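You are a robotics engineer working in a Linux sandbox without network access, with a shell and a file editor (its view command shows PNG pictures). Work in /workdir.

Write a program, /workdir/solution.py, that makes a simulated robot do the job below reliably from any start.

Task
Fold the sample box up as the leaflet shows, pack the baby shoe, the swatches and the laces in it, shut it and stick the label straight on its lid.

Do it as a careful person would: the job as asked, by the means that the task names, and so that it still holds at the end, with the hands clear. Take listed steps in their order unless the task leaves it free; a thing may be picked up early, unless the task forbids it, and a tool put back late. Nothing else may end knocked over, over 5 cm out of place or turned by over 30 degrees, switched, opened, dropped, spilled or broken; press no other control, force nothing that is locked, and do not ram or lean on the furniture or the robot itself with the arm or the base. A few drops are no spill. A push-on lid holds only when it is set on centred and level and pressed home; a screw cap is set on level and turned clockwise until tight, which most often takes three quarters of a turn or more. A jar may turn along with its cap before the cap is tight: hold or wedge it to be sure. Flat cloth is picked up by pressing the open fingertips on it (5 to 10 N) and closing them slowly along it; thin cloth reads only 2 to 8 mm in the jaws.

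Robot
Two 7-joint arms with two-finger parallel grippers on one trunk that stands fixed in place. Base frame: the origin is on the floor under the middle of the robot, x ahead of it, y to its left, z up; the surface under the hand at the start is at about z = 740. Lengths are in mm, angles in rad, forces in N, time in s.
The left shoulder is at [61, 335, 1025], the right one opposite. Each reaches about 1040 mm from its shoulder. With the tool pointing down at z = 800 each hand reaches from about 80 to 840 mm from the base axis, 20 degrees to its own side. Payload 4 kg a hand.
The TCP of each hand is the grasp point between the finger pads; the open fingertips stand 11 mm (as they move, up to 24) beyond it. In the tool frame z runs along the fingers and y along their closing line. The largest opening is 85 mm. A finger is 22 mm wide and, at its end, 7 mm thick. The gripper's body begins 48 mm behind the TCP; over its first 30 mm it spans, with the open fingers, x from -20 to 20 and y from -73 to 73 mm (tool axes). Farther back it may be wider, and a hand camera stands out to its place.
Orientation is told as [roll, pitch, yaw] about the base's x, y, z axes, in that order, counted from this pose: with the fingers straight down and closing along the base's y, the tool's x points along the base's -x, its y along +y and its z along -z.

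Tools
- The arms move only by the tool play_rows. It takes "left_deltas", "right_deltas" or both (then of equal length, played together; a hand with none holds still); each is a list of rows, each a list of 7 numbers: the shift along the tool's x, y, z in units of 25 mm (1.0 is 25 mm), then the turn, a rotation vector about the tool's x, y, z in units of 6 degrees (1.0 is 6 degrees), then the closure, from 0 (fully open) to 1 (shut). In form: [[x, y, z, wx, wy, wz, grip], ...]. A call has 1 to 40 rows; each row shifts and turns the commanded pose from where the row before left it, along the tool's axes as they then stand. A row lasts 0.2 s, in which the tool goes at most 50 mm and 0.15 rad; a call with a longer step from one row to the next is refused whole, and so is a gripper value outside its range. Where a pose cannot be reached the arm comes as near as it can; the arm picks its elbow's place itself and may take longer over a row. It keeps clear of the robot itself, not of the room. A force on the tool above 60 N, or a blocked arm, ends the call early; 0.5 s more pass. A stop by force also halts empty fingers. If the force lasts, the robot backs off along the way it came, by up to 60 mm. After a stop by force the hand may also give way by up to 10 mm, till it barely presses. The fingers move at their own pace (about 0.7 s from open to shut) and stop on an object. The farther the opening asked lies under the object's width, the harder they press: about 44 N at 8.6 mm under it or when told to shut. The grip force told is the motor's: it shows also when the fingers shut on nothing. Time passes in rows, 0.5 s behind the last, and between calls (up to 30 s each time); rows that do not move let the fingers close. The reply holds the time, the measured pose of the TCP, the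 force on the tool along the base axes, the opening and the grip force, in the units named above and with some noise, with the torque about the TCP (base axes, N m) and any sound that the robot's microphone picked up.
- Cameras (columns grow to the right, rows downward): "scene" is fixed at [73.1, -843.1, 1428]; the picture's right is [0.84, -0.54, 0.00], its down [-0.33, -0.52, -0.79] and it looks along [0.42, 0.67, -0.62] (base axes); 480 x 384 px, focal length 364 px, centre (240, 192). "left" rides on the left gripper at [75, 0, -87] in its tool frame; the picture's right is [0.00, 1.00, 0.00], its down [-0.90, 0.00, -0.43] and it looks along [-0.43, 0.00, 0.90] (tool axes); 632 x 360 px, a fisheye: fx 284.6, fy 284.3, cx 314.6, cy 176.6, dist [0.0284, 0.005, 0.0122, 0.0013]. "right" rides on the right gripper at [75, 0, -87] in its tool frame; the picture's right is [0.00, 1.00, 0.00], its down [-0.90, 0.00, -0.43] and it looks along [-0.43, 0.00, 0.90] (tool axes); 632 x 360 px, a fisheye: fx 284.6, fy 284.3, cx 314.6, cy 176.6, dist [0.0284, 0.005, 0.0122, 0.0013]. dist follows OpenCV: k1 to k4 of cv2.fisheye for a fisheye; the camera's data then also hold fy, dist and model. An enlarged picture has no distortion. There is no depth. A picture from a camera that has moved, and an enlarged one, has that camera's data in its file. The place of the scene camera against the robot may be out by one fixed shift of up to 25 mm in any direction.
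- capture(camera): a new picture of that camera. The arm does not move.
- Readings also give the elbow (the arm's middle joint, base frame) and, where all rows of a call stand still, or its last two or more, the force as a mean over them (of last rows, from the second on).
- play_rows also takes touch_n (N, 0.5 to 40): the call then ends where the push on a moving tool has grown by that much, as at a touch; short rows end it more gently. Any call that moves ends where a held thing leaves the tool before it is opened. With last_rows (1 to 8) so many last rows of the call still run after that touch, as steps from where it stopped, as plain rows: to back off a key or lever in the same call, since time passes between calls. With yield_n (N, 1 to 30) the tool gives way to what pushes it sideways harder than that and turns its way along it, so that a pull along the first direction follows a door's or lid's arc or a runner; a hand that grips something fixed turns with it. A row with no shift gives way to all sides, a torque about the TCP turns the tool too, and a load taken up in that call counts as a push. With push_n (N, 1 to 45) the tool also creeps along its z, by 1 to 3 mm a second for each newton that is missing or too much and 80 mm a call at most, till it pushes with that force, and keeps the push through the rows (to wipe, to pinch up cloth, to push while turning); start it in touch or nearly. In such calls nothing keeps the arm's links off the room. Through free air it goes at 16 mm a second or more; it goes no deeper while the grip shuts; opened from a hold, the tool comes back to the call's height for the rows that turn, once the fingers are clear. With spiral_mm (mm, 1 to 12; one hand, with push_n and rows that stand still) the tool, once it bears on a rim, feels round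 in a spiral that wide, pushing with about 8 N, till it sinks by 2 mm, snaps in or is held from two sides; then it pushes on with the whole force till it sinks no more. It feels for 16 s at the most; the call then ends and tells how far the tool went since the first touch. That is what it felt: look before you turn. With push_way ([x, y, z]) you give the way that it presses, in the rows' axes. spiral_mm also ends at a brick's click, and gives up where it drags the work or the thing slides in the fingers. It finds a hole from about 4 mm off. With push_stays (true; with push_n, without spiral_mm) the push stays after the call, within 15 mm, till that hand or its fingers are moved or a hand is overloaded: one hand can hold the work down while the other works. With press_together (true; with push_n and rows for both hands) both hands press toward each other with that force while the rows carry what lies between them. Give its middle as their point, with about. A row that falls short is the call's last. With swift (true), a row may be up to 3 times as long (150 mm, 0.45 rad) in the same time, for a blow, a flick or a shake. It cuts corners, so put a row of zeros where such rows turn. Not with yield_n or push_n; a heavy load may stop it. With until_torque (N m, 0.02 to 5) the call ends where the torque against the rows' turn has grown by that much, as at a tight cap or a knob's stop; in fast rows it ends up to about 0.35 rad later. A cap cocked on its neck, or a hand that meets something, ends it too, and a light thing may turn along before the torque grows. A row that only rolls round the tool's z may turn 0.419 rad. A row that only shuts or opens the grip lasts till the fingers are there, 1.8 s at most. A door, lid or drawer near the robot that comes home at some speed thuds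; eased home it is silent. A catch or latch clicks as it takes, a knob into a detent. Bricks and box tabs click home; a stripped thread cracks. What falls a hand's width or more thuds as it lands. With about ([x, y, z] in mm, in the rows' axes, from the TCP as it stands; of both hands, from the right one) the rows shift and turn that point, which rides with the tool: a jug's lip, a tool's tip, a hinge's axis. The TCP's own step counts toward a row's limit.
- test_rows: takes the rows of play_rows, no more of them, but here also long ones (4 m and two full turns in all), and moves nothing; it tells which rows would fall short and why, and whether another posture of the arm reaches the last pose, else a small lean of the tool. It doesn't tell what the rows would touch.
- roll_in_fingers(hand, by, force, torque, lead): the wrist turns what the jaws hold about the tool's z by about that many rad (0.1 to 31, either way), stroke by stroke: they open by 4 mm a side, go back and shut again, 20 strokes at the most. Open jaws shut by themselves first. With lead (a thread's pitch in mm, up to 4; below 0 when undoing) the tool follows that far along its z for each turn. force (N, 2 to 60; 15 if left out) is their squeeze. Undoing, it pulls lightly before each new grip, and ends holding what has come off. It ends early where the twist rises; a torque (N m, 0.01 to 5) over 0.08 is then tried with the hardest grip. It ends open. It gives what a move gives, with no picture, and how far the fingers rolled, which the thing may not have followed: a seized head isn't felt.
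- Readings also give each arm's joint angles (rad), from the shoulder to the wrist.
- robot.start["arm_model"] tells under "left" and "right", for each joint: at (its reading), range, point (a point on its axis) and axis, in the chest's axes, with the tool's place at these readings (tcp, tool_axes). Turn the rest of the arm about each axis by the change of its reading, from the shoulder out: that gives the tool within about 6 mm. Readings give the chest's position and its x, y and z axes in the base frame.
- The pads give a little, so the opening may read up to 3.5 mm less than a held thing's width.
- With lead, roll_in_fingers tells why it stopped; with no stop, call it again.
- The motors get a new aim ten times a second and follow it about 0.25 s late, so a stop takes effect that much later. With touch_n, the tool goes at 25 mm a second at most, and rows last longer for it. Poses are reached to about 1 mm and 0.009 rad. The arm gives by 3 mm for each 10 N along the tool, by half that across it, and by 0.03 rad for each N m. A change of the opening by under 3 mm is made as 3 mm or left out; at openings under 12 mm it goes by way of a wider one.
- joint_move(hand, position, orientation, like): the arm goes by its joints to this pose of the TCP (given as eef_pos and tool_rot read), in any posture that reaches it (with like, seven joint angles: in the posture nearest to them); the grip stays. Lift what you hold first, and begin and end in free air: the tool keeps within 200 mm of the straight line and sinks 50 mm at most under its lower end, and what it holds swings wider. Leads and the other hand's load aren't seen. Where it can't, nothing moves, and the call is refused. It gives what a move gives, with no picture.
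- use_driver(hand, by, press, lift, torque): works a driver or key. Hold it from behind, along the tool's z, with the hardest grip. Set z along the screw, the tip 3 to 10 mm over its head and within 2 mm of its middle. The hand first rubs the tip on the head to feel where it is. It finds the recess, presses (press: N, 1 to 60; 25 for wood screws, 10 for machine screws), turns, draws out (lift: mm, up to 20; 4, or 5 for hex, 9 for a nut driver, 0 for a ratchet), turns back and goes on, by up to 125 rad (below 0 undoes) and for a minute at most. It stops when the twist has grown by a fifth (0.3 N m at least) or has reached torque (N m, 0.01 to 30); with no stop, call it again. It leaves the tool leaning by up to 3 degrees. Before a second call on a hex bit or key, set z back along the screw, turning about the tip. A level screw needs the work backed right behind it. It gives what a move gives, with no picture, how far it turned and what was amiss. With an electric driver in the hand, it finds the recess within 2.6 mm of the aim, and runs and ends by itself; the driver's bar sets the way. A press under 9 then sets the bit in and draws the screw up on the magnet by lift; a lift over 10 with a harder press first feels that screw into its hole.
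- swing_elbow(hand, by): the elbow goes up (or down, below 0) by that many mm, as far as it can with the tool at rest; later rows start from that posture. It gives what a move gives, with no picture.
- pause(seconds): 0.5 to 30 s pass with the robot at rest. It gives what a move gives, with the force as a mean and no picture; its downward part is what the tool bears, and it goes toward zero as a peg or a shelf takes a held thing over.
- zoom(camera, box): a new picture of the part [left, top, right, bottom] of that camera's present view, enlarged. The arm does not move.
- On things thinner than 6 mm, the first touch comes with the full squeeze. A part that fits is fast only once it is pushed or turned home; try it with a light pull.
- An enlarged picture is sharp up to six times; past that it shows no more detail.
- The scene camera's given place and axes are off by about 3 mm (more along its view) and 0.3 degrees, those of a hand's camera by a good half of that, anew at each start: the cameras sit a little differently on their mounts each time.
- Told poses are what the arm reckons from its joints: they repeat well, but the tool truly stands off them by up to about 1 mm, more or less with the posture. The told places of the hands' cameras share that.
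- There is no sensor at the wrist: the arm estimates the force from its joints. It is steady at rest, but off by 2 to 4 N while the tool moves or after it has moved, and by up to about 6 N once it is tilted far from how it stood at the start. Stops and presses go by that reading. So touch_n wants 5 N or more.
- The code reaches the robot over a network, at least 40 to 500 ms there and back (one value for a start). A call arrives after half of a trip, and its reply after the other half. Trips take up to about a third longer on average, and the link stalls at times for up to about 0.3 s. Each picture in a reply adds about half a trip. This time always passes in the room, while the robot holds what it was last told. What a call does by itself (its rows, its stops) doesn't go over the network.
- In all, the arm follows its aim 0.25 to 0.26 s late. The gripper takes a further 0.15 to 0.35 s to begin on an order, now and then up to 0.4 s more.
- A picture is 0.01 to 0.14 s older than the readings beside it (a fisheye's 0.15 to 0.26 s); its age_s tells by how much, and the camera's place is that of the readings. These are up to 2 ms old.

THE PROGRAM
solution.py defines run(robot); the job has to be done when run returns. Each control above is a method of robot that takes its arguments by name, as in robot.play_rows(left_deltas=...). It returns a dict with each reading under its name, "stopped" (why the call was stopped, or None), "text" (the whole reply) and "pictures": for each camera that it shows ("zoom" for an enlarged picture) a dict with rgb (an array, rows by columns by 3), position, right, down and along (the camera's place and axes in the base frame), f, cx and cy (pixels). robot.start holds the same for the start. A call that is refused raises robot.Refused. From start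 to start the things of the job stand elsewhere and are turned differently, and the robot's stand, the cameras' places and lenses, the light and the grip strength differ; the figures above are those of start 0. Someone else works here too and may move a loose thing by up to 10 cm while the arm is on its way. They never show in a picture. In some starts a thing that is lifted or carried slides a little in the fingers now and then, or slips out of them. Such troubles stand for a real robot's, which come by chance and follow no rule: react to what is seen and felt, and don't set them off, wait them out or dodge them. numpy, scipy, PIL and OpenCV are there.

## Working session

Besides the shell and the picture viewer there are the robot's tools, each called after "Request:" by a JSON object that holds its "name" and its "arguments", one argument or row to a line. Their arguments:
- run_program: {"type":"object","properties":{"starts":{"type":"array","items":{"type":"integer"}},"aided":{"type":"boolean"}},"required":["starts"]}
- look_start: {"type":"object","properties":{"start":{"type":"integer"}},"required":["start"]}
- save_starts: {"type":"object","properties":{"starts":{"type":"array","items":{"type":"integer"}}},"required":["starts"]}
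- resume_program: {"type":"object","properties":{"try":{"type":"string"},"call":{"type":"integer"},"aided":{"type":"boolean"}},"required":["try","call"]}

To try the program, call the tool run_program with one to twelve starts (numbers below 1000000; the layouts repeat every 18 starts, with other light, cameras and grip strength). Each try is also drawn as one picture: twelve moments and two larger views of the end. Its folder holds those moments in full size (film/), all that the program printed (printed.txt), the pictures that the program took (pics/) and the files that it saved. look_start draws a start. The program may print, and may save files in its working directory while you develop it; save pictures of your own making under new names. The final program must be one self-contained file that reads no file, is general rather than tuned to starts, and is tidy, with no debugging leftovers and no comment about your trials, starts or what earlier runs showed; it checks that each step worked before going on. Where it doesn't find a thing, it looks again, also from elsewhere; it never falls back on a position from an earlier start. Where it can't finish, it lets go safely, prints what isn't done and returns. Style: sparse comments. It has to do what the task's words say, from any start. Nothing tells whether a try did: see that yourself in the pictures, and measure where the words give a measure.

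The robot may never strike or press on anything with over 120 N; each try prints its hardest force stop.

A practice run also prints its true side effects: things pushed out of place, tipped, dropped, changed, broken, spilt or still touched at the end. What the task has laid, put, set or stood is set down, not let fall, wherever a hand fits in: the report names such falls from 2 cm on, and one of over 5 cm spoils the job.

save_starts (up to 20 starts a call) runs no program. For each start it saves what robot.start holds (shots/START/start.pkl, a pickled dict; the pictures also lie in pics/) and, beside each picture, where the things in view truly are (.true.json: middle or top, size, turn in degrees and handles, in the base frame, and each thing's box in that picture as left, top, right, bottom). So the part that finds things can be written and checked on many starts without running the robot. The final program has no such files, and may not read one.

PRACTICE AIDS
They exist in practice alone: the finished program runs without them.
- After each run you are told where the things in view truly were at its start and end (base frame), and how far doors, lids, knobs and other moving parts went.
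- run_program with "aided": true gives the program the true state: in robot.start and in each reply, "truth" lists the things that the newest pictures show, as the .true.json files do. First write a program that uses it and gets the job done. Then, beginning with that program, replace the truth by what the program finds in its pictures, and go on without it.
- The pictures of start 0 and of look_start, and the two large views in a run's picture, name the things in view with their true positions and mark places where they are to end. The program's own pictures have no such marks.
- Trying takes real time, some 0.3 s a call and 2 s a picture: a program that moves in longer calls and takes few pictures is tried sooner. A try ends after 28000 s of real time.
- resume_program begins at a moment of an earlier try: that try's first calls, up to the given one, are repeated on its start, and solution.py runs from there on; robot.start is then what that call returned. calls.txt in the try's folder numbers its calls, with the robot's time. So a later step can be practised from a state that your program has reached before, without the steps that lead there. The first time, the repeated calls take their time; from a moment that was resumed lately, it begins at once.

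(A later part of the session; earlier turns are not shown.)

Request:
{"name": "run_program", "arguments": {
  "starts": [512,513,514,515,516,517,524,528,546,542,527,529],
  "aided": true
}}

```text
start 512: the program ran to its end; ended at 624 s after 282 calls; force stops 0; side effects: none; picture: runs/095_start512/film.png
truly, at the start (base frame, mm): sample box middle [387.0, -6.0, 741.0], turned -94.0 degrees; baby shoe middle [378.0, -318.0, 762.0], turned -71.0 degrees; sample box inside top [391.0, -6.0, 743.0], turned -94.0 degrees; swatches middle [501.0, -303.0, 748.0], turned -14.0 degrees; laces middle [342.0, 334.0, 749.0], turned 126.0 degrees; label middle [545.0, 301.0, 815.0], turned -74.0 degrees; label feeder middle [581.0, 311.0, 777.0], turned -74.0 degrees; sample box right back ear middle [475.0, -131.0, 741.0], turned to 0.0 degrees (shut 90.0, open 0.0); sample box left inner wall middle [401.0, 195.0, 741.0], turned to 0.0 degrees (shut 90.0, open 0.0); sample box right lid wing middle [574.0, -127.0, 741.0], turned to 0.0 degrees (shut 90.0, open 0.0); sample box right inner wall middle [373.0, -207.0, 741.0], turned to 0.0 degrees (shut 90.0, open 0.0); sample box right wall top middle [376.0, -170.0, 741.0], turned to 0.0 degrees (shut 90.0, open 0.0); sample box left back ear middle [492.0, 106.0, 741.0], turned to 0.0 degrees (shut 90.0, open 0.0); sample box right outer wall middle [378.0, -133.0, 741.0], turned to 0.0 degrees (shut 90.0, open 0.0); sample box left wall top middle [399.0, 158.0, 741.0], turned to 0.0 degrees (shut 90.0, open 0.0); sample box left lid wing middle [590.0, 87.0, 741.0], turned to 0.0 degrees (shut 90.0, open 0.0)
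truly, at the end (base frame, mm): label middle [517.0, -30.0, 809.0], turned -88.0 degrees; label feeder middle [581.0, 311.0, 777.0], turned -74.0 degrees; football boot middle [483.0, -458.0, 775.0], turned 90.0 degrees; leaflet middle [746.0, -367.0, 873.0], turned -92.0 degrees; sample box right wall top middle [515.0, -100.0, 810.0], turned to 82.5 degrees (shut 90.0, open 0.0); sample box right outer wall middle [515.0, -103.0, 776.0], turned to 89.6 degrees (shut 90.0, open 0.0); sample box left wall top middle [509.0, 81.0, 810.0], turned to 80.6 degrees (shut 90.0, open 0.0); sample box right inner wall middle [515.0, -96.0, 777.0], turned to 96.8 degrees (shut 90.0, open 0.0); sample box right lid wing middle [515.0, -86.0, 782.0], turned to 101.8 degrees (shut 90.0, open 0.0); sample box left outer wall middle [509.0, 84.0, 776.0], turned to 89.7 degrees (shut 90.0, open 0.0); sample box left inner wall middle [509.0, 77.0, 777.0], turned to 98.7 degrees (shut 90.0, open 0.0); sample box left lid wing middle [510.0, 67.0, 782.0], turned to 103.2 degrees (shut 90.0, open 0.0); sample box lid middle [513.0, -9.0, 807.0], turned to 91.1 degrees (shut 90.0, open 0.0); sample box front wall middle [448.0, -12.0, 775.0], turned to 89.3 degrees (shut 90.0, open 0.0); sample box back wall middle [576.0, -7.0, 776.0], turned to 91.0 degrees (shut 90.0, open 0.0); shoe jack middle [525.0, -699.0, 793.0], turned -180.0 degrees
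truly, parts that move: sample box right back ear turns from 90 (shut) to 0 (open) degrees: 0 at the start, -2.3 to 172 on the way, 89.6 at the end; sample box left inner wall turns from 90 (shut) to 0 (open) degrees: 0 at the start, 0 to 135.8 on the way, 98.7 at the end; sample box right lid wing turns from 90 (shut) to 0 (open) degrees: 0 at the start, -1.5 to 172 on the way, 101.8 at the end; sample box right inner wall turns from 90 (shut) to 0 (open) degrees: 0 at the start, 0 to 133.3 on the way, 96.8 at the end; sample box right wall top turns from 90 (shut) to 0 (open) degrees: 0 at the start, 0 to 89.6 on the way, 82.5 at the end; sample box left back ear turns from 90 (shut) to 0 (open) degrees: 0 at the start, -0.2 to 172 on the way, 89.6 at the end; sample box right outer wall turns from 90 (shut) to 0 (open) degrees: 0 at the start, -1.8 to 90.5 on the way, 89.6 at the end; sample box left wall top turns from 90 (shut) to 0 (open) degrees: 0 at the start, 0 to 88.3 on the way, 80.6 at the end

start 513: the program ran to its end; ended at 609 s after 279 calls; force stops 0; side effects: none; picture: runs/095_start513/film.png
truly, at the start (base frame, mm): sample box middle [373.0, 96.0, 741.0], turned -96.0 degrees; baby shoe middle [266.0, -158.0, 762.0], turned 166.0 degrees; sample box inside top [377.0, 95.0, 743.0], turned -96.0 degrees; swatches middle [583.0, -207.0, 748.0], turned -103.0 degrees; laces middle [298.0, 326.0, 749.0], turned 101.0 degrees; label middle [454.0, 423.0, 815.0], turned -95.0 degrees; sample box right lid wing middle [557.0, -31.0, 741.0], turned to 0.0 degrees (shut 90.0, open 0.0); sample box right back ear middle [458.0, -32.0, 741.0], turned to 0.0 degrees (shut 90.0, open 0.0); label feeder middle [491.0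, 420.0, 777.0], turned -95.0 degrees; leaflet middle [739.0, -275.0, 873.0], turned -90.0 degrees; sample box right inner wall middle [353.0, -105.0, 741.0], turned to 0.0 degrees (shut 90.0, open 0.0); sample box right wall top middle [357.0, -68.0, 741.0], turned to 0.0 degrees (shut 90.0, open 0.0); sample box right outer wall middle [361.0, -31.0, 741.0], turned to 0.0 degrees (shut 90.0, open 0.0); sample box lid middle [567.0, 76.0, 741.0], turned to -0.0 degrees (shut 90.0, open 0.0); football boot middle [433.0, -358.0, 775.0], turned 90.0 degrees; sample box back wall middle [471.0, 86.0, 741.0], turned to 0.0 degrees (shut 90.0, open 0.0)
truly, at the end (base frame, mm): label middle [459.0, 37.0, 809.0], turned -86.0 degrees; label feeder middle [491.0, 420.0, 777.0], turned -95.0 degrees; football boot middle [433.0, -358.0, 775.0], turned 90.0 degrees; sample box left wall top middle [449.0, 150.0, 810.0], turned to 79.0 degrees (shut 90.0, open 0.0); leaflet middle [739.0, -275.0, 873.0], turned -90.0 degrees; sample box left outer wall middle [449.0, 153.0, 776.0], turned to 89.7 degrees (shut 90.0, open 0.0); sample box left inner wall middle [450.0, 146.0, 777.0], turned to 100.3 degrees (shut 90.0, open 0.0); sample box left lid wing middle [451.0, 136.0, 782.0], turned to 103.1 degrees (shut 90.0, open 0.0); shoe jack middle [475.0, -599.0, 793.0], turned 180.0 degrees; sample box lid middle [456.0, 60.0, 807.0], turned to 91.2 degrees (shut 90.0, open 0.0); sample box back wall middle [519.0, 64.0, 776.0], turned to 90.9 degrees (shut 90.0, open 0.0); sample box right wall top middle [461.0, -30.0, 810.0], turned to 78.9 degrees (shut 90.0, open 0.0); sample box right outer wall middle [462.0, -34.0, 776.0], turned to 89.7 degrees (shut 90.0, open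 0.0); sample box tuck flap middle [394.0, 56.0, 774.0], turned to 88.4 degrees (shut 90.0, open 0.0); sample box front wall middle [391.0, 55.0, 775.0], turned to 89.3 degrees (shut 90.0, open 0.0)
truly, parts that move: sample box right lid wing turns from 90 (shut) to 0 (open) degrees: 0 at the start, -1.3 to 172 on the way, 101.9 at the end; sample box right back ear turns from 90 (shut) to 0 (open) degrees: 0 at the start, 0 to 172 on the way, 89.6 at the end; sample box right inner wall turns from 90 (shut) to 0 (open) degrees: 0 at the start, 0 to 134.9 on the way, 100.4 at the end; sample box right wall top turns from 90 (shut) to 0 (open) degrees: 0 at the start, 0 to 87.8 on the way, 78.9 at the end; sample box right outer wall turns from 90 (shut) to 0 (open) degrees: 0 at the start, -1.8 to 90.5 on the way, 89.7 at the end; sample box lid turns from 90 (shut) to 0 (open) degrees: -0 at the start, -46.4 to 91.3 on the way, 91.2 at the end; sample box back wall turns from 90 (shut) to 0 (open) degrees: 0 at the start, -0.7 to 134.1 on the way, 90.9 at the end; sample box left back ear turns from 90 (shut) to 0 (open) degrees: 0 at the start, -0.1 to 172 on the way, 89.6 at the end

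start 514: the program ran to its end; ended at 575 s after 285 calls; force stops 0; side effects: none; picture: runs/095_start514/film.png
truly, at the start (base frame, mm): sample box middle [495.0, 68.0, 741.0], turned -116.0 degrees; baby shoe middle [697.0, -179.0, 762.0], turned 101.0 degrees; sample box inside top [498.0, 67.0, 743.0], turned -116.0 degrees; swatches middle [521.0, -162.0, 748.0], turned 102.0 degrees; laces middle [463.0, 332.0, 749.0], turned -10.0 degrees; label middle [657.0, 386.0, 815.0], turned -115.0 degrees; sample box left front ear middle [459.0, 217.0, 741.0], turned to -0.0 degrees (shut 90.0, open 0.0); sample box left wall top middle [567.0, 217.0, 741.0], turned to 0.0 degrees (shut 90.0, open 0.0); sample box left inner wall middle [583.0, 250.0, 741.0], turned to 0.0 degrees (shut 90.0, open 0.0); sample box left outer wall middle [550.0, 183.0, 741.0], turned to 0.0 degrees (shut 90.0, open 0.0); sample box front wall middle [407.0, 111.0, 741.0], turned to 0.0 degrees (shut 90.0, open 0.0); sample box right inner wall middle [407.0, -113.0, 741.0], turned to 0.0 degrees (shut 90.0, open 0.0); sample box right wall top middle [423.0, -80.0, 741.0], turned to 0.0 degrees (shut 90.0, open 0.0); sample box right outer wall middle [439.0, -47.0, 741.0], turned to 0.0 degrees (shut 90.0, open 0.0); label feeder middle [690.0, 370.0, 777.0], turned -115.0 degrees; sample box left back ear middle [634.0, 133.0, 741.0], turned to 0.0 degrees (shut 90.0, open 0.0)
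truly, at the end (base frame, mm): label middle [537.0, 83.0, 809.0], turned -102.0 degrees; sample box left wall top middle [556.0, 194.0, 810.0], turned to 81.8 degrees (shut 90.0, open 0.0); football boot middle [583.0, -408.0, 775.0], turned 90.0 degrees; sample box left outer wall middle [557.0, 197.0, 776.0], turned to 89.7 degrees (shut 90.0, open 0.0); sample box left inner wall middle [556.0, 190.0, 777.0], turned to 97.5 degrees (shut 90.0, open 0.0); sample box left lid wing middle [554.0, 180.0, 782.0], turned to 103.1 degrees (shut 90.0, open 0.0); label feeder middle [690.0, 370.0, 777.0], turned -115.0 degrees; sample box lid middle [538.0, 106.0, 807.0], turned to 91.1 degrees (shut 90.0, open 0.0); sample box front wall middle [474.0, 120.0, 775.0], turned to 89.3 degrees (shut 90.0, open 0.0); sample box tuck flap middle [477.0, 119.0, 774.0], turned to 88.6 degrees (shut 90.0, open 0.0); sample box back wall middle [599.0, 93.0, 776.0], turned to 91.0 degrees (shut 90.0, open 0.0); sample box right wall top middle [518.0, 18.0, 811.0], turned to 72.8 degrees (shut 90.0, open 0.0); shoe jack middle [625.0, -649.0, 793.0], turned 180.0 degrees; sample box right inner wall middle [519.0, 22.0, 778.0], turned to 106.3 degrees (shut 90.0, open 0.0); sample box right outer wall middle [517.0, 15.0, 776.0], turned to 89.8 degrees (shut 90.0, open 0.0); leaflet middle [881.0, -314.0, 873.0], turned -90.0 degrees
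truly, parts that move: sample box left front ear turns from 90 (shut) to 0 (open) degrees: -0 at the start, -0 to 170.2 on the way, 89.6 at the end; sample box left wall top turns from 90 (shut) to 0 (open) degrees: 0 at the start, 0 to 87.7 on the way, 81.8 at the end; sample box left inner wall turns from 90 (shut) to 0 (open) degrees: 0 at the start, 0 to 134.8 on the way, 97.5 at the end; sample box left outer wall turns from 90 (shut) to 0 (open) degrees: 0 at the start, -0.1 to 90.5 on the way, 89.7 at the end; sample box front wall turns from 90 (shut) to 0 (open) degrees: 0 at the start, 0 to 140.5 on the way, 89.3 at the end; sample box right inner wall turns from 90 (shut) to 0 (open) degrees: 0 at the start, 0 to 133.3 on the way, 106.3 at the end; sample box right wall top turns from 90 (shut) to 0 (open) degrees: 0 at the start, 0 to 82 on the way, 72.8 at the end; sample box right outer wall turns from 90 (shut) to 0 (open) degrees: 0 at the start, -1.8 to 90.4 on the way, 89.8 at the end

start 515: the program ran to its end; ended at 660 s after 283 calls; force stops 0; side effects: none; picture: runs/095_start515/film.png
truly, at the start (base frame, mm): sample box middle [408.0, -93.0, 741.0], turned -79.0 degrees; baby shoe middle [317.0, -336.0, 762.0], turned -110.0 degrees; sample box inside top [412.0, -92.0, 743.0], turned -79.0 degrees; swatches middle [517.0, -373.0, 748.0], turned -156.0 degrees; laces middle [287.0, 176.0, 749.0], turned -23.0 degrees; label middle [417.0, 296.0, 815.0], turned -69.0 degrees; label feeder middle [452.0, 309.0, 777.0], turned -69.0 degrees; sample box left back ear middle [481.0, 42.0, 741.0], turned to 0.0 degrees (shut 90.0, open 0.0); sample box left lid wing middle [580.0, 49.0, 741.0], turned to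 0.0 degrees (shut 90.0, open 0.0); sample box left inner wall middle [370.0, 105.0, 741.0], turned to 0.0 degrees (shut 90.0, open 0.0); sample box left wall top middle [377.0, 69.0, 741.0], turned to 0.0 degrees (shut 90.0, open 0.0); sample box right inner wall middle [446.0, -291.0, 741.0], turned to 0.0 degrees (shut 90.0, open 0.0); sample box right wall top middle [439.0, -255.0, 741.0], turned to 0.0 degrees (shut 90.0, open 0.0); sample box right outer wall middle [432.0, -218.0, 741.0], turned to 0.0 degrees (shut 90.0, open 0.0); sample box left outer wall middle [384.0, 32.0, 741.0], turned to 0.0 degrees (shut 90.0, open 0.0); sample box right back ear middle [525.0, -191.0, 741.0], turned to 0.0 degrees (shut 90.0, open 0.0)
truly, at the end (base frame, mm): label middle [480.0, -62.0, 809.0], turned -89.0 degrees; label feeder middle [452.0, 314.0, 777.0], turned -70.0 degrees; leaflet middle [720.0, -412.0, 873.0], turned -91.0 degrees; sample box right wall top middle [477.0, -130.0, 810.0], turned to 83.8 degrees (shut 90.0, open 0.0); football boot middle [433.0, -508.0, 775.0], turned 90.0 degrees; sample box right outer wall middle [477.0, -134.0, 776.0], turned to 89.6 degrees (shut 90.0, open 0.0); sample box right inner wall middle [477.0, -127.0, 777.0], turned to 95.5 degrees (shut 90.0, open 0.0); sample box right lid wing middle [478.0, -117.0, 782.0], turned to 101.9 degrees (shut 90.0, open 0.0); sample box left wall top middle [475.0, 50.0, 810.0], turned to 82.1 degrees (shut 90.0, open 0.0); sample box lid middle [477.0, -40.0, 807.0], turned to 91.0 degrees (shut 90.0, open 0.0); sample box left outer wall middle [475.0, 53.0, 776.0], turned to 89.6 degrees (shut 90.0, open 0.0); sample box left inner wall middle [475.0, 46.0, 777.0],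 turned to 97.2 degrees (shut 90.0, open 0.0); sample box back wall middle [540.0, -40.0, 776.0], turned to 91.1 degrees (shut 90.0, open 0.0); sample box left lid wing middle [476.0, 36.0, 782.0], turned to 103.2 degrees (shut 90.0, open 0.0); sample box tuck flap middle [415.0, -41.0, 774.0], turned to 88.6 degrees (shut 90.0, open 0.0); sample box front wall middle [412.0, -41.0, 775.0], turned to 89.3 degrees (shut 90.0, open 0.0)
truly, parts that move: sample box left back ear turns from 90 (shut) to 0 (open) degrees: 0 at the start, 0 to 171.1 on the way, 89.6 at the end; sample box left lid wing turns from 90 (shut) to 0 (open) degrees: 0 at the start, -1.4 to 172 on the way, 103.2 at the end; sample box left inner wall turns from 90 (shut) to 0 (open) degrees: 0 at the start, 0 to 136.1 on the way, 97.2 at the end; sample box left wall top turns from 90 (shut) to 0 (open) degrees: 0 at the start, 0 to 88.7 on the way, 82.1 at the end; sample box right inner wall turns from 90 (shut) to 0 (open) degrees: 0 at the start, 0 to 135.4 on the way, 95.5 at the end; sample box right wall top turns from 90 (shut) to 0 (open) degrees: 0 at the start, 0 to 88.6 on the way, 83.8 at the end; sample box right outer wall turns from 90 (shut) to 0 (open) degrees: 0 at the start, -2 to 90.5 on the way, 89.6 at the end; sample box left outer wall turns from 90 (shut) to 0 (open) degrees: 0 at the start, -0.1 to 90.5 on the way, 89.6 at the end

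start 516: the program ran to its end; ended at 340 s after 169 calls; force stops 0; side effects: sample box left dust is still touched; picture: runs/095_start516/film.png
truly, at the start (base frame, mm): sample box middle [532.0, 60.0, 741.0], turned -81.0 degrees; baby shoe middle [626.0, -255.0, 762.0], turned -10.0 degrees; sample box inside top [536.0, 61.0, 743.0], turned -81.0 degrees; swatches middle [333.0, -173.0, 748.0], turned 163.0 degrees; laces middle [340.0, 398.0, 749.0], turned -23.0 degrees; label middle [623.0, 323.0, 815.0], turned -94.0 degrees; label feeder middle [660.0, 321.0, 777.0], turned -94.0 degrees; sample box right front ear middle [456.0, -73.0, 741.0], turned to -0.0 degrees (shut 90.0, open 0.0); sample box left inner wall middle [500.0, 259.0, 741.0], turned to 0.0 degrees (shut 90.0, open 0.0); sample box right outer wall middle [553.0, -66.0, 741.0], turned to 0.0 degrees (shut 90.0, open 0.0); sample box right wall top middle [559.0, -103.0, 741.0], turned to 0.0 degrees (shut 90.0, open 0.0); sample box left wall top middle [506.0, 223.0, 741.0], turned to 0.0 degrees (shut 90.0, open 0.0); sample box right inner wall middle [565.0, -139.0, 741.0], turned to 0.0 degrees (shut 90.0, open 0.0); sample box front wall middle [436.0, 44.0, 741.0], turned to 0.0 degrees (shut 90.0, open 0.0); sample box left back ear middle [609.0, 193.0, 741.0], turned to 0.0 degrees (shut 90.0, open 0.0); sample box left outer wall middle [512.0, 186.0, 741.0], turned to 0.0 degrees (shut 90.0, open 0.0)
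truly, at the end (base frame, mm): sample box middle [527.0, 39.0, 745.0], turned -84.0 degrees; baby shoe middle [626.0, -255.0, 762.0], turned -10.0 degrees; sample box inside top [531.0, 39.0, 746.0], turned -84.0 degrees; swatches middle [305.0, -160.0, 748.0], turned 169.0 degrees; laces middle [340.0, 398.0, 749.0], turned -23.0 degrees; sample box left lid wing middle [538.0, 152.0, 860.0], turned to -0.9 degrees (shut 90.0, open 0.0); sample box lid middle [548.0, 45.0, 863.0], turned to -29.7 degrees (shut 90.0, open 0.0); sample box tuck flap middle [541.0, 48.0, 956.0], turned to 0.2 degrees (shut 90.0, open 0.0); sample box left back ear middle [562.0, 163.0, 768.0], turned to -2.3 degrees (shut 90.0, open 0.0); sample box back wall middle [572.0, 44.0, 773.0], turned to 124.0 degrees (shut 90.0, open 0.0); sample box left front ear middle [447.0, 151.0, 773.0], turned to -0.7 degrees (shut 90.0, open 0.0); sample box left outer wall middle [515.0, 166.0, 741.0], turned to 2.0 degrees (shut 90.0, open 0.0); sample box front wall middle [459.0, 33.0, 778.0], turned to 83.0 degrees (shut 90.0, open 0.0); sample box right lid wing middle [582.0, -38.0, 869.0], turned to -79.3 degrees (shut 90.0, open 0.0); sample box right inner wall middle [543.0, -119.0, 822.0], turned to 47.9 degrees (shut 90.0, open 0.0); sample box left wall top middle [511.0, 203.0, 742.0], turned to 0.6 degrees (shut 90.0, open 0.0)
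truly, parts that move: sample box right front ear turns from 90 (shut) to 0 (open) degrees: -0 at the start, -10.9 to 170.3 on the way, 93.6 at the end; sample box left inner wall turns from 90 (shut) to 0 (open) degrees: 0 at the start, 0 to 0 on the way, 0 at the end; sample box right outer wall turns from 90 (shut) to 0 (open) degrees: 0 at the start, -1.8 to 70.9 on the way, 46.3 at the end; sample box right wall top turns from 90 (shut) to 0 (open) degrees: 0 at the start, 0 to 10 on the way, 4.5 at the end; sample box left wall top turns from 90 (shut) to 0 (open) degrees: 0 at the start, 0 to 0.6 on the way, 0.6 at the end; sample box right inner wall turns from 90 (shut) to 0 (open) degrees: 0 at the start, 0 to 83.4 on the way, 47.9 at the end; sample box front wall turns from 90 (shut) to 0 (open) degrees: 0 at the start, 0 to 141.5 on the way, 83 at the end; sample box left back ear turns from 90 (shut) to 0 (open) degrees: 0 at the start, -14.7 to 0.1 on the way, -2.3 at the end
Stopped: the right side does not lock. Not done: folding the box, packing the baby shoe, packing the swatches, packing the laces, shutting the box, labelling it.

start 517: the program ran to its end; ended at 585 s after 278 calls; force stops 0; side effects: none; picture: runs/095_start517/film.png
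truly, at the start (base frame, mm): sample box middle [376.0, -65.0, 741.0], turned -94.0 degrees; baby shoe middle [333.0, -393.0, 762.0], turned 62.0 degrees; sample box inside top [380.0, -65.0, 743.0], turned -94.0 degrees; swatches middle [458.0, -433.0, 748.0], turned 109.0 degrees; laces middle [290.0, 190.0, 749.0], turned 91.0 degrees; label middle [482.0, 254.0, 815.0], turned -123.0 degrees; label feeder middle [513.0, 234.0, 777.0], turned -123.0 degrees; sample box left wall top middle [388.0, 99.0, 741.0], turned to 0.0 degrees (shut 90.0, open 0.0); sample box left inner wall middle [391.0, 136.0, 741.0], turned to 0.0 degrees (shut 90.0, open 0.0); sample box right inner wall middle [360.0, -266.0, 741.0], turned to 0.0 degrees (shut 90.0, open 0.0); sample box left back ear middle [481.0, 46.0, 741.0], turned to 0.0 degrees (shut 90.0, open 0.0); sample box left outer wall middle [385.0, 62.0, 741.0], turned to 0.0 degrees (shut 90.0, open 0.0); sample box right back ear middle [463.0, -191.0, 741.0], turned to 0.0 degrees (shut 90.0, open 0.0); sample box right wall top middle [363.0, -230.0, 741.0], turned to 0.0 degrees (shut 90.0, open 0.0); sample box right lid wing middle [562.0, -187.0, 741.0], turned to 0.0 degrees (shut 90.0, open 0.0); sample box right outer wall middle [366.0, -192.0, 741.0], turned to 0.0 degrees (shut 90.0, open 0.0)
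truly, at the end (base frame, mm): sample box inside top [463.0, -89.0, 743.0], turned -92.0 degrees; label middle [464.0, -107.0, 809.0], turned -93.0 degrees; label feeder middle [513.0, 234.0, 777.0], turned -123.0 degrees; sample box right wall top middle [456.0, -179.0, 810.0], turned to 84.9 degrees (shut 90.0, open 0.0); sample box right outer wall middle [456.0, -182.0, 776.0], turned to 89.6 degrees (shut 90.0, open 0.0); sample box right inner wall middle [456.0, -175.0, 777.0], turned to 94.5 degrees (shut 90.0, open 0.0); sample box right lid wing middle [457.0, -165.0, 782.0], turned to 101.6 degrees (shut 90.0, open 0.0); leaflet middle [738.0, -459.0, 873.0], turned -90.0 degrees; sample box lid middle [460.0, -88.0, 807.0], turned to 91.1 degrees (shut 90.0, open 0.0); football boot middle [433.0, -558.0, 775.0], turned 90.0 degrees; sample box back wall middle [523.0, -91.0, 776.0], turned to 91.0 degrees (shut 90.0, open 0.0); sample box tuck flap middle [398.0, -86.0, 774.0], turned to 88.5 degrees (shut 90.0, open 0.0); sample box front wall middle [395.0, -86.0, 775.0], turned to 89.4 degrees (shut 90.0, open 0.0); sample box left wall top middle [463.0, 2.0, 810.0], turned to 82.1 degrees (shut 90.0, open 0.0); sample box left lid wing middle [463.0, -12.0, 782.0], turned to 103.1 degrees (shut 90.0, open 0.0); sample box left inner wall middle [463.0, -2.0, 777.0], turned to 97.3 degrees (shut 90.0, open 0.0)
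truly, parts that move: sample box left wall top turns from 90 (shut) to 0 (open) degrees: 0 at the start, 0 to 89.1 on the way, 82.1 at the end; sample box left inner wall turns from 90 (shut) to 0 (open) degrees: 0 at the start, 0 to 136.1 on the way, 97.3 at the end; sample box right inner wall turns from 90 (shut) to 0 (open) degrees: 0 at the start, 0 to 130.9 on the way, 94.5 at the end; sample box left back ear turns from 90 (shut) to 0 (open) degrees: 0 at the start, 0 to 172 on the way, 89.6 at the end; sample box left outer wall turns from 90 (shut) to 0 (open) degrees: 0 at the start, 0 to 90.5 on the way, 89.6 at the end; sample box right back ear turns from 90 (shut) to 0 (open) degrees: 0 at the start, 0 to 172 on the way, 89.6 at the end; sample box right wall top turns from 90 (shut) to 0 (open) degrees: 0 at the start, -0.4 to 87.9 on the way, 84.9 at the end; sample box right lid wing turns from 90 (shut) to 0 (open) degrees: 0 at the start, -1.5 to 172 on the way, 101.6 at the end

start 524: the program ran to its end; ended at 626 s after 280 calls; force stops 0; side effects: none; picture: runs/095_start524/film.png
truly, at the start (base frame, mm): sample box middle [400.0, 37.0, 741.0], turned -74.0 degrees; baby shoe middle [383.0, -278.0, 762.0], turned -141.0 degrees; sample box inside top [404.0, 38.0, 743.0], turned -74.0 degrees; swatches middle [564.0, -266.0, 748.0], turned -74.0 degrees; laces middle [315.0, 320.0, 749.0], turned -136.0 degrees; label middle [536.0, 310.0, 815.0], turned -62.0 degrees; label feeder middle [569.0, 327.0, 777.0], turned -62.0 degrees; sample box left back ear middle [460.0, 178.0, 741.0], turned to 0.0 degrees (shut 90.0, open 0.0); sample box left lid wing middle [558.0, 194.0, 741.0], turned to 0.0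 degrees (shut 90.0, open 0.0); sample box right inner wall middle [455.0, -157.0, 741.0], turned to 0.0 degrees (shut 90.0, open 0.0); sample box right back ear middle [525.0, -51.0, 741.0], turned to 0.0 degrees (shut 90.0, open 0.0); sample box right wall top middle [445.0, -122.0, 741.0], turned to 0.0 degrees (shut 90.0, open 0.0); sample box right outer wall middle [435.0, -86.0, 741.0], turned to 0.0 degrees (shut 90.0, open 0.0); sample box left outer wall middle [365.0, 159.0, 741.0], turned to 0.0 degrees (shut 90.0, open 0.0); sample box left wall top middle [355.0, 195.0, 741.0], turned to 0.0 degrees (shut 90.0, open 0.0); sample box back wall middle [494.0, 64.0, 741.0], turned to -0.0 degrees (shut 90.0, open 0.0)
truly, at the end (base frame, mm): label middle [467.0, -10.0, 809.0], turned -89.0 degrees; label feeder middle [569.0, 327.0, 777.0], turned -62.0 degrees; football boot middle [433.0, -458.0, 775.0], turned 90.0 degrees; leaflet middle [739.0, -375.0, 873.0], turned -90.0 degrees; sample box left wall top middle [462.0, 102.0, 810.0], turned to 77.2 degrees (shut 90.0, open 0.0); sample box right wall top middle [465.0, -78.0, 810.0], turned to 81.7 degrees (shut 90.0, open 0.0); sample box left outer wall middle [462.0, 106.0, 776.0], turned to 89.7 degrees (shut 90.0, open 0.0); sample box left inner wall middle [462.0, 99.0, 777.0], turned to 102.1 degrees (shut 90.0, open 0.0); sample box right outer wall middle [465.0, -81.0, 776.0], turned to 89.7 degrees (shut 90.0, open 0.0); sample box right inner wall middle [465.0, -74.0, 777.0], turned to 97.6 degrees (shut 90.0, open 0.0); sample box lid middle [464.0, 12.0, 807.0], turned to 91.0 degrees (shut 90.0, open 0.0); sample box back wall middle [527.0, 13.0, 776.0], turned to 91.1 degrees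 (shut 90.0, open 0.0); shoe jack middle [475.0, -699.0, 793.0], turned -180.0 degrees; sample box front wall middle [399.0, 11.0, 775.0], turned to 89.3 degrees (shut 90.0, open 0.0); light switch rocker middle [833.0, 550.0, 1193.0], turned to 7.0 degrees (shut -7.0, open 7.0)
truly, parts that move: sample box left back ear turns from 90 (shut) to 0 (open) degrees: 0 at the start, -0.3 to 171.9 on the way, 89.6 at the end; sample box left lid wing turns from 90 (shut) to 0 (open) degrees: 0 at the start, -1.5 to 172 on the way, 103.2 at the end; sample box right inner wall turns from 90 (shut) to 0 (open) degrees: 0 at the start, 0 to 131.9 on the way, 97.6 at the end; sample box right back ear turns from 90 (shut) to 0 (open) degrees: 0 at the start, 0 to 172 on the way, 89.6 at the end; sample box right wall top turns from 90 (shut) to 0 (open) degrees: 0 at the start, -0.3 to 87.9 on the way, 81.7 at the end; sample box right outer wall turns from 90 (shut) to 0 (open) degrees: 0 at the start, -1.9 to 90.5 on the way, 89.7 at the end; sample box left outer wall turns from 90 (shut) to 0 (open) degrees: 0 at the start, -0.1 to 90.5 on the way, 89.7 at the end; sample box left wall top turns from 90 (shut) to 0 (open) degrees: 0 at the start, -0.1 to 86.2 on the way, 77.2 at the end

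start 528: the program ran to its end; ended at 744 s after 298 calls; force stops 0; side effects: none; picture: runs/095_start528/film.png
truly, at the start (base frame, mm): sample box middle [490.0, -49.0, 741.0], turned -69.0 degrees; baby shoe middle [459.0, -343.0, 762.0], turned 76.0 degrees; sample box inside top [493.0, -48.0, 743.0], turned -69.0 degrees; swatches middle [716.0, -307.0, 748.0], turned 154.0 degrees; laces middle [569.0, 400.0, 749.0], turned 6.0 degrees; label middle [738.0, 260.0, 815.0], turned -95.0 degrees; sample box right inner wall middle [563.0, -237.0, 741.0], turned to 0.0 degrees (shut 90.0, open 0.0); sample box right wall top middle [550.0, -203.0, 741.0], turned to 0.0 degrees (shut 90.0, open 0.0); football boot middle [583.0, -458.0, 775.0], turned 90.0 degrees; sample box right outer wall middle [536.0, -168.0, 741.0], turned to 0.0 degrees (shut 90.0, open 0.0); sample box right front ear middle [443.0, -195.0, 741.0], turned to -0.0 degrees (shut 90.0, open 0.0); sample box right back ear middle [623.0, -125.0, 741.0], turned to 0.0 degrees (shut 90.0, open 0.0); sample box left wall top middle [430.0, 104.0, 741.0], turned to 0.0 degrees (shut 90.0, open 0.0); sample box left inner wall middle [416.0, 138.0, 741.0], turned to 0.0 degrees (shut 90.0, open 0.0); sample box left outer wall middle [443.0, 69.0, 741.0], turned to 0.0 degrees (shut 90.0, open 0.0); sample box left back ear middle [537.0, 96.0, 741.0], turned to 0.0 degrees (shut 90.0, open 0.0)
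truly, at the end (base frame, mm): label middle [469.0, -3.0, 809.0], turned -89.0 degrees; football boot middle [583.0, -458.0, 775.0], turned 90.0 degrees; sample box left wall top middle [464.0, 111.0, 810.0], turned to 81.8 degrees (shut 90.0, open 0.0); sample box left inner wall middle [464.0, 107.0, 777.0], turned to 97.6 degrees (shut 90.0, open 0.0); sample box right wall top middle [467.0, -70.0, 810.0], turned to 82.3 degrees (shut 90.0, open 0.0); sample box right outer wall middle [467.0, -73.0, 776.0], turned to 89.6 degrees (shut 90.0, open 0.0); sample box right inner wall middle [467.0, -66.0, 777.0], turned to 97.1 degrees (shut 90.0, open 0.0); label feeder middle [775.0, 257.0, 777.0], turned -95.0 degrees; sample box lid middle [466.0, 21.0, 807.0], turned to 91.1 degrees (shut 90.0, open 0.0); sample box back wall middle [529.0, 21.0, 776.0], turned to 91.0 degrees (shut 90.0, open 0.0); sample box front wall middle [401.0, 20.0, 775.0], turned to 89.3 degrees (shut 90.0, open 0.0); leaflet middle [894.0, -371.0, 873.0], turned -91.0 degrees; shoe jack middle [625.0, -699.0, 793.0], turned -180.0 degrees
truly, parts that move: sample box right inner wall turns from 90 (shut) to 0 (open) degrees: 0 at the start, 0 to 133 on the way, 97.1 at the end; sample box right wall top turns from 90 (shut) to 0 (open) degrees: 0 at the start, -0.4 to 88.1 on the way, 82.3 at the end; sample box right outer wall turns from 90 (shut) to 0 (open) degrees: 0 at the start, -1.9 to 90.5 on the way, 89.6 at the end; sample box right front ear turns from 90 (shut) to 0 (open) degrees: -0 at the start, -13 to 168.2 on the way, 89.6 at the end; sample box right back ear turns from 90 (shut) to 0 (open) degrees: 0 at the start, 0 to 172 on the way, 89.6 at the end; sample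 box left wall top turns from 90 (shut) to 0 (open) degrees: 0 at the start, 0 to 88.3 on the way, 81.8 at the end; sample box left inner wall turns from 90 (shut) to 0 (open) degrees: 0 at the start, 0 to 135.9 on the way, 97.6 at the end; sample box left outer wall turns from 90 (shut) to 0 (open) degrees: 0 at the start, -0.1 to 90.4 on the way, 89.7 at the end

start 546: the program ran to its end; ended at 609 s after 283 calls; force stops 0; side effects: none; picture: runs/095_start546/film.png
truly, at the start (base frame, mm): sample box middle [490.0, -49.0, 741.0], turned -69.0 degrees; baby shoe middle [459.0, -343.0, 762.0], turned 76.0 degrees; sample box inside top [493.0, -48.0, 743.0], turned -69.0 degrees; swatches middle [716.0, -307.0, 748.0], turned 154.0 degrees; laces middle [569.0, 400.0, 749.0], turned 6.0 degrees; label middle [738.0, 260.0, 815.0], turned -95.0 degrees; sample box right front ear middle [443.0, -195.0, 741.0], turned to -0.0 degrees (shut 90.0, open 0.0); sample box right wall top middle [550.0, -203.0, 741.0], turned to 0.0 degrees (shut 90.0, open 0.0); sample box right inner wall middle [563.0, -237.0, 741.0], turned to 0.0 degrees (shut 90.0, open 0.0); sample box right outer wall middle [536.0, -168.0, 741.0], turned to 0.0 degrees (shut 90.0, open 0.0); sample box right back ear middle [623.0, -125.0, 741.0], turned to 0.0 degrees (shut 90.0, open 0.0); sample box front wall middle [399.0, -85.0, 741.0], turned to 0.0 degrees (shut 90.0, open 0.0); sample box left inner wall middle [416.0, 138.0, 741.0], turned to 0.0 degrees (shut 90.0, open 0.0); sample box left wall top middle [430.0, 104.0, 741.0], turned to 0.0 degrees (shut 90.0, open 0.0); sample box left outer wall middle [443.0, 69.0, 741.0], turned to 0.0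 degrees (shut 90.0, open 0.0); football boot middle [583.0, -458.0, 775.0], turned 90.0 degrees
truly, at the end (base frame, mm): label middle [476.0, -2.0, 809.0], turned -89.0 degrees; football boot middle [583.0, -458.0, 775.0], turned 90.0 degrees; sample box left wall top middle [471.0, 109.0, 810.0], turned to 81.9 degrees (shut 90.0, open 0.0); sample box left outer wall middle [471.0, 112.0, 776.0], turned to 89.6 degrees (shut 90.0, open 0.0); sample box left inner wall middle [471.0, 105.0, 777.0], turned to 97.4 degrees (shut 90.0, open 0.0); sample box right wall top middle [473.0, -72.0, 810.0], turned to 84.9 degrees (shut 90.0, open 0.0); sample box right outer wall middle [473.0, -75.0, 776.0], turned to 89.6 degrees (shut 90.0, open 0.0); sample box right inner wall middle [473.0, -68.0, 777.0], turned to 94.5 degrees (shut 90.0, open 0.0); label feeder middle [775.0, 257.0, 777.0], turned -95.0 degrees; sample box lid middle [473.0, 19.0, 807.0], turned to 91.1 degrees (shut 90.0, open 0.0); sample box back wall middle [536.0, 19.0, 776.0], turned to 91.0 degrees (shut 90.0, open 0.0); sample box front wall middle [408.0, 18.0, 775.0], turned to 89.3 degrees (shut 90.0, open 0.0); leaflet middle [894.0, -371.0, 873.0], turned -91.0 degrees
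truly, parts that move: sample box right front ear turns from 90 (shut) to 0 (open) degrees: -0 at the start, -12.5 to 166.6 on the way, 89.6 at the end; sample box right wall top turns from 90 (shut) to 0 (open) degrees: 0 at the start, 0 to 90 on the way, 84.9 at the end; sample box right inner wall turns from 90 (shut) to 0 (open) degrees: 0 at the start, 0 to 134.9 on the way, 94.5 at the end; sample box right outer wall turns from 90 (shut) to 0 (open) degrees: 0 at the start, -1.8 to 90.4 on the way, 89.6 at the end; sample box right back ear turns from 90 (shut) to 0 (open) degrees: 0 at the start, 0 to 172 on the way, 89.6 at the end; sample box front wall turns from 90 (shut) to 0 (open) degrees: 0 at the start, 0 to 142.3 on the way, 89.3 at the end; sample box left inner wall turns from 90 (shut) to 0 (open) degrees: 0 at the start, 0 to 135.7 on the way, 97.4 at the end; sample box left wall top turns from 90 (shut) to 0 (open) degrees: 0 at the start, 0 to 88.2 on the way, 81.9 at the end

start 542: the program ran to its end; ended at 556 s after 278 calls; force stops 0; side effects: none; picture: runs/095_start542/film.png
truly, at the start (base frame, mm): sample box middle [400.0, 37.0, 741.0], turned -74.0 degrees; baby shoe middle [383.0, -278.0, 762.0], turned -141.0 degrees; sample box inside top [404.0, 38.0, 743.0], turned -74.0 degrees; swatches middle [563.0, -266.0, 748.0], turned -74.0 degrees; laces middle [315.0, 320.0, 749.0], turned -136.0 degrees; label middle [537.0, 310.0, 815.0], turned -63.0 degrees; sample box left back ear middle [460.0, 177.0, 741.0], turned to 0.0 degrees (shut 90.0, open 0.0); sample box left lid wing middle [558.0, 193.0, 741.0], turned to 0.0 degrees (shut 90.0, open 0.0); label feeder middle [569.0, 327.0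, 777.0], turned -63.0 degrees; sample box back wall middle [494.0, 64.0, 741.0], turned to -0.0 degrees (shut 90.0, open 0.0); sample box lid middle [587.0, 90.0, 741.0], turned to -0.0 degrees (shut 90.0, open 0.0); sample box right inner wall middle [455.0, -157.0, 741.0], turned to 0.0 degrees (shut 90.0, open 0.0); sample box left outer wall middle [365.0, 159.0, 741.0], turned to 0.0 degrees (shut 90.0, open 0.0); sample box left wall top middle [355.0, 195.0, 741.0], turned to 0.0 degrees (shut 90.0, open 0.0); sample box right wall top middle [445.0, -122.0, 741.0], turned to 0.0 degrees (shut 90.0, open 0.0); sample box left inner wall middle [345.0, 231.0, 741.0], turned to 0.0 degrees (shut 90.0, open 0.0)
truly, at the end (base frame, mm): label middle [472.0, -15.0, 809.0], turned -88.0 degrees; label feeder middle [569.0, 327.0, 777.0], turned -63.0 degrees; football boot middle [433.0, -458.0, 775.0], turned 90.0 degrees; leaflet middle [739.0, -375.0, 873.0], turned -90.0 degrees; sample box left wall top middle [467.0, 100.0, 810.0], turned to 81.9 degrees (shut 90.0, open 0.0); sample box right wall top middle [471.0, -80.0, 810.0], turned to 83.9 degrees (shut 90.0, open 0.0); sample box left outer wall middle [467.0, 103.0, 776.0], turned to 89.7 degrees (shut 90.0, open 0.0); sample box left inner wall middle [467.0, 96.0, 777.0], turned to 97.5 degrees (shut 90.0, open 0.0); sample box left lid wing middle [468.0, 86.0, 782.0], turned to 103.2 degrees (shut 90.0, open 0.0); sample box right outer wall middle [471.0, -84.0, 776.0], turned to 89.6 degrees (shut 90.0, open 0.0); sample box right inner wall middle [470.0, -77.0, 777.0], turned to 95.4 degrees (shut 90.0, open 0.0); sample box right lid wing middle [471.0, -67.0, 782.0], turned to 101.5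 degrees (shut 90.0, open 0.0); sample box lid middle [469.0, 10.0, 807.0], turned to 91.1 degrees (shut 90.0, open 0.0); sample box back wall middle [532.0, 11.0, 776.0], turned to 91.0 degrees (shut 90.0, open 0.0); shoe jack middle [475.0, -699.0, 793.0], turned 180.0 degrees; sample box front wall middle [404.0, 8.0, 775.0], turned to 89.4 degrees (shut 90.0, open 0.0)
truly, parts that move: sample box left back ear turns from 90 (shut) to 0 (open) degrees: 0 at the start, 0 to 171.9 on the way, 89.6 at the end; sample box left lid wing turns from 90 (shut) to 0 (open) degrees: 0 at the start, -1.5 to 172 on the way, 103.2 at the end; sample box back wall turns from 90 (shut) to 0 (open) degrees: -0 at the start, -0.6 to 133 on the way, 91 at the end; sample box lid turns from 90 (shut) to 0 (open) degrees: -0 at the start, -48 to 91.2 on the way, 91.1 at the end; sample box right inner wall turns from 90 (shut) to 0 (open) degrees: 0 at the start, 0 to 134 on the way, 95.4 at the end; sample box left outer wall turns from 90 (shut) to 0 (open) degrees: 0 at the start, -0.1 to 90.5 on the way, 89.7 at the end; sample box left wall top turns from 90 (shut) to 0 (open) degrees: 0 at the start, 0 to 88.3 on the way, 81.9 at the end; sample box right wall top turns from 90 (shut) to 0 (open) degrees: 0 at the start, -0.1 to 86.8 on the way, 83.9 at the end

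start 527: the program ran to its end; ended at 626 s after 286 calls; force stops 0; side effects: none; picture: runs/095_start527/film.png
truly, at the start (base frame, mm): sample box middle [510.0, 13.0, 741.0], turned -109.0 degrees; baby shoe middle [479.0, -330.0, 762.0], turned 98.0 degrees; sample box inside top [514.0, 12.0, 743.0], turned -109.0 degrees; swatches middle [622.0, -310.0, 748.0], turned -54.0 degrees; laces middle [457.0, 311.0, 749.0], turned 53.0 degrees; label middle [546.0, 346.0, 815.0], turned -74.0 degrees; sample box right inner wall middle [444.0, -177.0, 741.0], turned to 0.0 degrees (shut 90.0, open 0.0); sample box right wall top middle [456.0, -143.0, 741.0], turned to 0.0 degrees (shut 90.0, open 0.0); sample box right back ear middle [562.0, -131.0, 741.0], turned to 0.0 degrees (shut 90.0, open 0.0); sample box right outer wall middle [468.0, -107.0, 741.0], turned to 0.0 degrees (shut 90.0, open 0.0); sample box right lid wing middle [659.0, -153.0, 741.0], turned to 0.0 degrees (shut 90.0, open 0.0); label feeder middle [581.0, 356.0, 777.0], turned -74.0 degrees; sample box right front ear middle [380.0, -67.0, 741.0], turned to -0.0 degrees (shut 90.0, open 0.0); sample box left front ear middle [458.0, 157.0, 741.0], turned to -0.0 degrees (shut 90.0, open 0.0); sample box left inner wall middle [577.0, 203.0, 741.0], turned to 0.0 degrees (shut 90.0, open 0.0); sample box left wall top middle [565.0, 169.0, 741.0], turned to 0.0 degrees (shut 90.0, open 0.0)
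truly, at the end (base frame, mm): label middle [473.0, -16.0, 809.0], turned -89.0 degrees; label feeder middle [581.0, 356.0, 777.0], turned -74.0 degrees; football boot middle [583.0, -458.0, 775.0], turned 90.0 degrees; sample box left wall top middle [466.0, 94.0, 810.0], turned to 82.8 degrees (shut 90.0, open 0.0); sample box right wall top middle [470.0, -86.0, 810.0], turned to 82.9 degrees (shut 90.0, open 0.0); sample box left outer wall middle [466.0, 98.0, 776.0], turned to 89.6 degrees (shut 90.0, open 0.0); sample box right outer wall middle [470.0, -89.0, 776.0], turned to 89.6 degrees (shut 90.0, open 0.0); sample box left inner wall middle [466.0, 90.0, 777.0], turned to 96.6 degrees (shut 90.0, open 0.0); sample box right inner wall middle [470.0, -82.0, 777.0], turned to 96.5 degrees (shut 90.0, open 0.0); sample box left lid wing middle [467.0, 80.0, 782.0], turned to 103.2 degrees (shut 90.0, open 0.0); sample box right lid wing middle [470.0, -73.0, 782.0], turned to 101.7 degrees (shut 90.0, open 0.0); sample box lid middle [468.0, 4.0, 807.0], turned to 91.1 degrees (shut 90.0, open 0.0); sample box back wall middle [531.0, 6.0, 776.0], turned to 91.0 degrees (shut 90.0, open 0.0); leaflet middle [889.0, -375.0, 873.0], turned -90.0 degrees; sample box front wall middle [404.0, 2.0, 775.0], turned to 89.3 degrees (shut 90.0, open 0.0)
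truly, parts that move: sample box right inner wall turns from 90 (shut) to 0 (open) degrees: 0 at the start, 0 to 133.7 on the way, 96.5 at the end; sample box right wall top turns from 90 (shut) to 0 (open) degrees: 0 at the start, 0 to 87.4 on the way, 82.9 at the end; sample box right back ear turns from 90 (shut) to 0 (open) degrees: 0 at the start, 0 to 172 on the way, 89.6 at the end; sample box right outer wall turns from 90 (shut) to 0 (open) degrees: 0 at the start, -1.8 to 90.5 on the way, 89.6 at the end; sample box right lid wing turns from 90 (shut) to 0 (open) degrees: 0 at the start, -1.5 to 172 on the way, 101.7 at the end; sample box right front ear turns from 90 (shut) to 0 (open) degrees: -0 at the start, -11.8 to 170.3 on the way, 89.6 at the end; sample box left front ear turns from 90 (shut) to 0 (open) degrees: -0 at the start, -0 to 171.5 on the way, 89.6 at the end; sample box left inner wall turns from 90 (shut) to 0 (open) degrees: 0 at the start, 0 to 134.8 on the way, 96.6 at the end

start 529: the program ran to its end; ended at 709 s after 364 calls; force stops 0; side effects: none; picture: runs/095_start529/film.png
truly, at the start (base frame, mm): sample box middle [369.0, -43.0, 741.0], turned -75.0 degrees; baby shoe middle [396.0, -361.0, 762.0], turned -121.0 degrees; sample box inside top [372.0, -42.0, 743.0], turned -75.0 degrees; swatches middle [576.0, -399.0, 748.0], turned -3.0 degrees; laces middle [376.0, 272.0, 749.0], turned 129.0 degrees; label middle [565.0, 297.0, 815.0], turned -123.0 degrees; sample box right inner wall middle [420.0, -238.0, 741.0], turned to 0.0 degrees (shut 90.0, open 0.0); sample box right wall top middle [410.0, -202.0, 741.0], turned to 0.0 degrees (shut 90.0, open 0.0); football boot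 middle [433.0, -508.0, 775.0], turned 90.0 degrees; leaflet middle [739.0, -425.0, 873.0], turned -90.0 degrees; sample box right outer wall middle [401.0, -166.0, 741.0], turned to 0.0 degrees (shut 90.0, open 0.0); sample box right back ear middle [492.0, -133.0, 741.0], turned to 0.0 degrees (shut 90.0, open 0.0); sample box left back ear middle [432.0, 97.0, 741.0], turned to 0.0 degrees (shut 90.0, open 0.0); sample box right front ear middle [305.0, -182.0, 741.0], turned to -0.0 degrees (shut 90.0, open 0.0); sample box left lid wing middle [530.0, 111.0, 741.0], turned to 0.0 degrees (shut 90.0, open 0.0); sample box left wall top middle [327.0, 117.0, 741.0], turned to 0.0 degrees (shut 90.0, open 0.0)
truly, at the end (base frame, mm): label middle [462.0, -84.0, 809.0], turned -99.0 degrees; label feeder middle [596.0, 277.0, 777.0], turned -123.0 degrees; sample box right wall top middle [446.0, -149.0, 810.0], turned to 83.9 degrees (shut 90.0, open 0.0); football boot middle [433.0, -508.0, 775.0], turned 90.0 degrees; sample box right outer wall middle [445.0, -152.0, 776.0], turned to 89.6 degrees (shut 90.0, open 0.0); leaflet middle [739.0, -425.0, 873.0], turned -90.0 degrees; sample box right lid wing middle [448.0, -136.0, 782.0], turned to 101.9 degrees (shut 90.0, open 0.0); sample box lid middle [461.0, -60.0, 807.0], turned to 91.0 degrees (shut 90.0, open 0.0); sample box back wall middle [523.0, -70.0, 776.0], turned to 91.1 degrees (shut 90.0, open 0.0); sample box left wall top middle [475.0, 29.0, 810.0], turned to 80.3 degrees (shut 90.0, open 0.0); sample box tuck flap middle [400.0, -50.0, 774.0], turned to 88.6 degrees (shut 90.0, open 0.0); sample box front wall middle [397.0, -50.0, 775.0], turned to 89.3 degrees (shut 90.0, open 0.0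); sample box left outer wall middle [476.0, 32.0, 776.0], turned to 89.7 degrees (shut 90.0, open 0.0); sample box left inner wall middle [474.0, 25.0, 777.0], turned to 99.0 degrees (shut 90.0, open 0.0); sample box left lid wing middle [473.0, 15.0, 782.0], turned to 103.2 degrees (shut 90.0, open 0.0); shoe jack middle [475.0, -749.0, 793.0], turned 180.0 degrees
truly, parts that move: sample box right inner wall turns from 90 (shut) to 0 (open) degrees: 0 at the start, 0 to 134.1 on the way, 95.5 at the end; sample box right wall top turns from 90 (shut) to 0 (open) degrees: 0 at the start, -0.1 to 90.6 on the way, 83.9 at the end; sample box right outer wall turns from 90 (shut) to 0 (open) degrees: 0 at the start, -2.1 to 90.5 on the way, 89.6 at the end; sample box right back ear turns from 90 (shut) to 0 (open) degrees: 0 at the start, 0 to 172 on the way, 89.6 at the end; sample box left back ear turns from 90 (shut) to 0 (open) degrees: 0 at the start, 0 to 172 on the way, 89.6 at the end; sample box right front ear turns from 90 (shut) to 0 (open) degrees: -0 at the start, -14.5 to 168 on the way, 89.6 at the end; sample box left lid wing turns from 90 (shut) to 0 (open) degrees: 0 at the start, -1.5 to 172 on the way, 103.2 at the end; sample box left wall top turns from 90 (shut) to 0 (open) degrees: 0 at the start, 0 to 88.1 on the way, 80.3 at the end
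```

```bash
cd /workdir; dev/sum.sh 095 2>/dev/null; grep -c "pushed" runs/095_*/log.txt | grep -v ":0"
```

```text
512(8) set[31.3, 1.2, 16.5] clk22 out[0, 0] ajar0.00 label(2,-20,0.6) laid0.3 
513(9) set[26.2, 14.8, 19.6] clk22 out[0, 0] ajar0.00 label(1,-21,0.1) laid0.6 
514(10) set[25.4, 1.7, 16.4] clk22 out[0, 0] ajar0.00 label(3,-21,0.7) laid0.2 
515(11) set[29.2, 13.7, 17.0] clk22 out[0, 0] ajar0.00 label(1,-21,0.2) laid0.2 
516(12) hem*1 pressed*0 outside*6 gripped*0 wing flat*0 tuck*0 shut*0 pinch *0 laid*0 set[] clk000000 out[1.0, 1.0, 1.0, 1.0, 1.0, 1.0] ajar Stopped: the right side does not lock. Not done: folding the box, packing the baby shoe, packing the swatches, packing the laces, shutting the box, labelling it.
       !! t171 stopped in row 13 (right hand): the held thing left the tool
       !! t174 stopped in row 3 (right hand): the held thing left the tool
       !! t175 stopped in row 3 (right hand): the held thing left the tool
       !! t176 stopped in row 1 (right hand): the held thing left the tool
       !! t224 stopped in row 3 (right hand): the held thing left the tool
517(13) set[25.2, 1.6, 16.3] clk22 out[0, 0] ajar0.00 label(2,-18,-0.4) laid0.0 
524(2) set[27.4, 1.7, 20.7] clk22 out[0, 0] ajar0.00 label(1,-21,0.1) laid-0.4 
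527(5) set[24.6, 3.7, 29.5] clk22 out[0, 0] ajar0.00 label(2,-19,0.0) laid-0.2 
       !! t260 stopped in row 13 (left hand): the held thing left the tool
528(6) missed*1 set[22.4, 1.5, 17.4] clk22 out[0, 0] ajar0.00 label(1,-22,0.4) laid0.1 
529(7) gripped*7 set[27.4, 2.5, 15.6] clk22 out[0, 0] ajar0.00 label(3,-22,1.1) laid1.2 
       !! t289 stopped in row 4 (right hand): the held thing left the tool
       !! t317 stopped in row 5 (right hand): the held thing left the tool
       !! t352 stopped in row 13 (right hand): the held thing left the tool
       !! t420 heard: thud
       !! t420 stopped in row 15 (right hand): the held thing left the tool
542(2) set[27.6, 2.4, 21.5] clk22 out[0, 0] ajar0.00 label(1,-23,0.9) laid-0.2 
546(6) laid*2 set[24.0, 1.7, 15.4] clk22 out[0, 0] ajar0.00 label(1,-21,-0.4) laid-0.5 
runs/095_start516/log.txt:1
```

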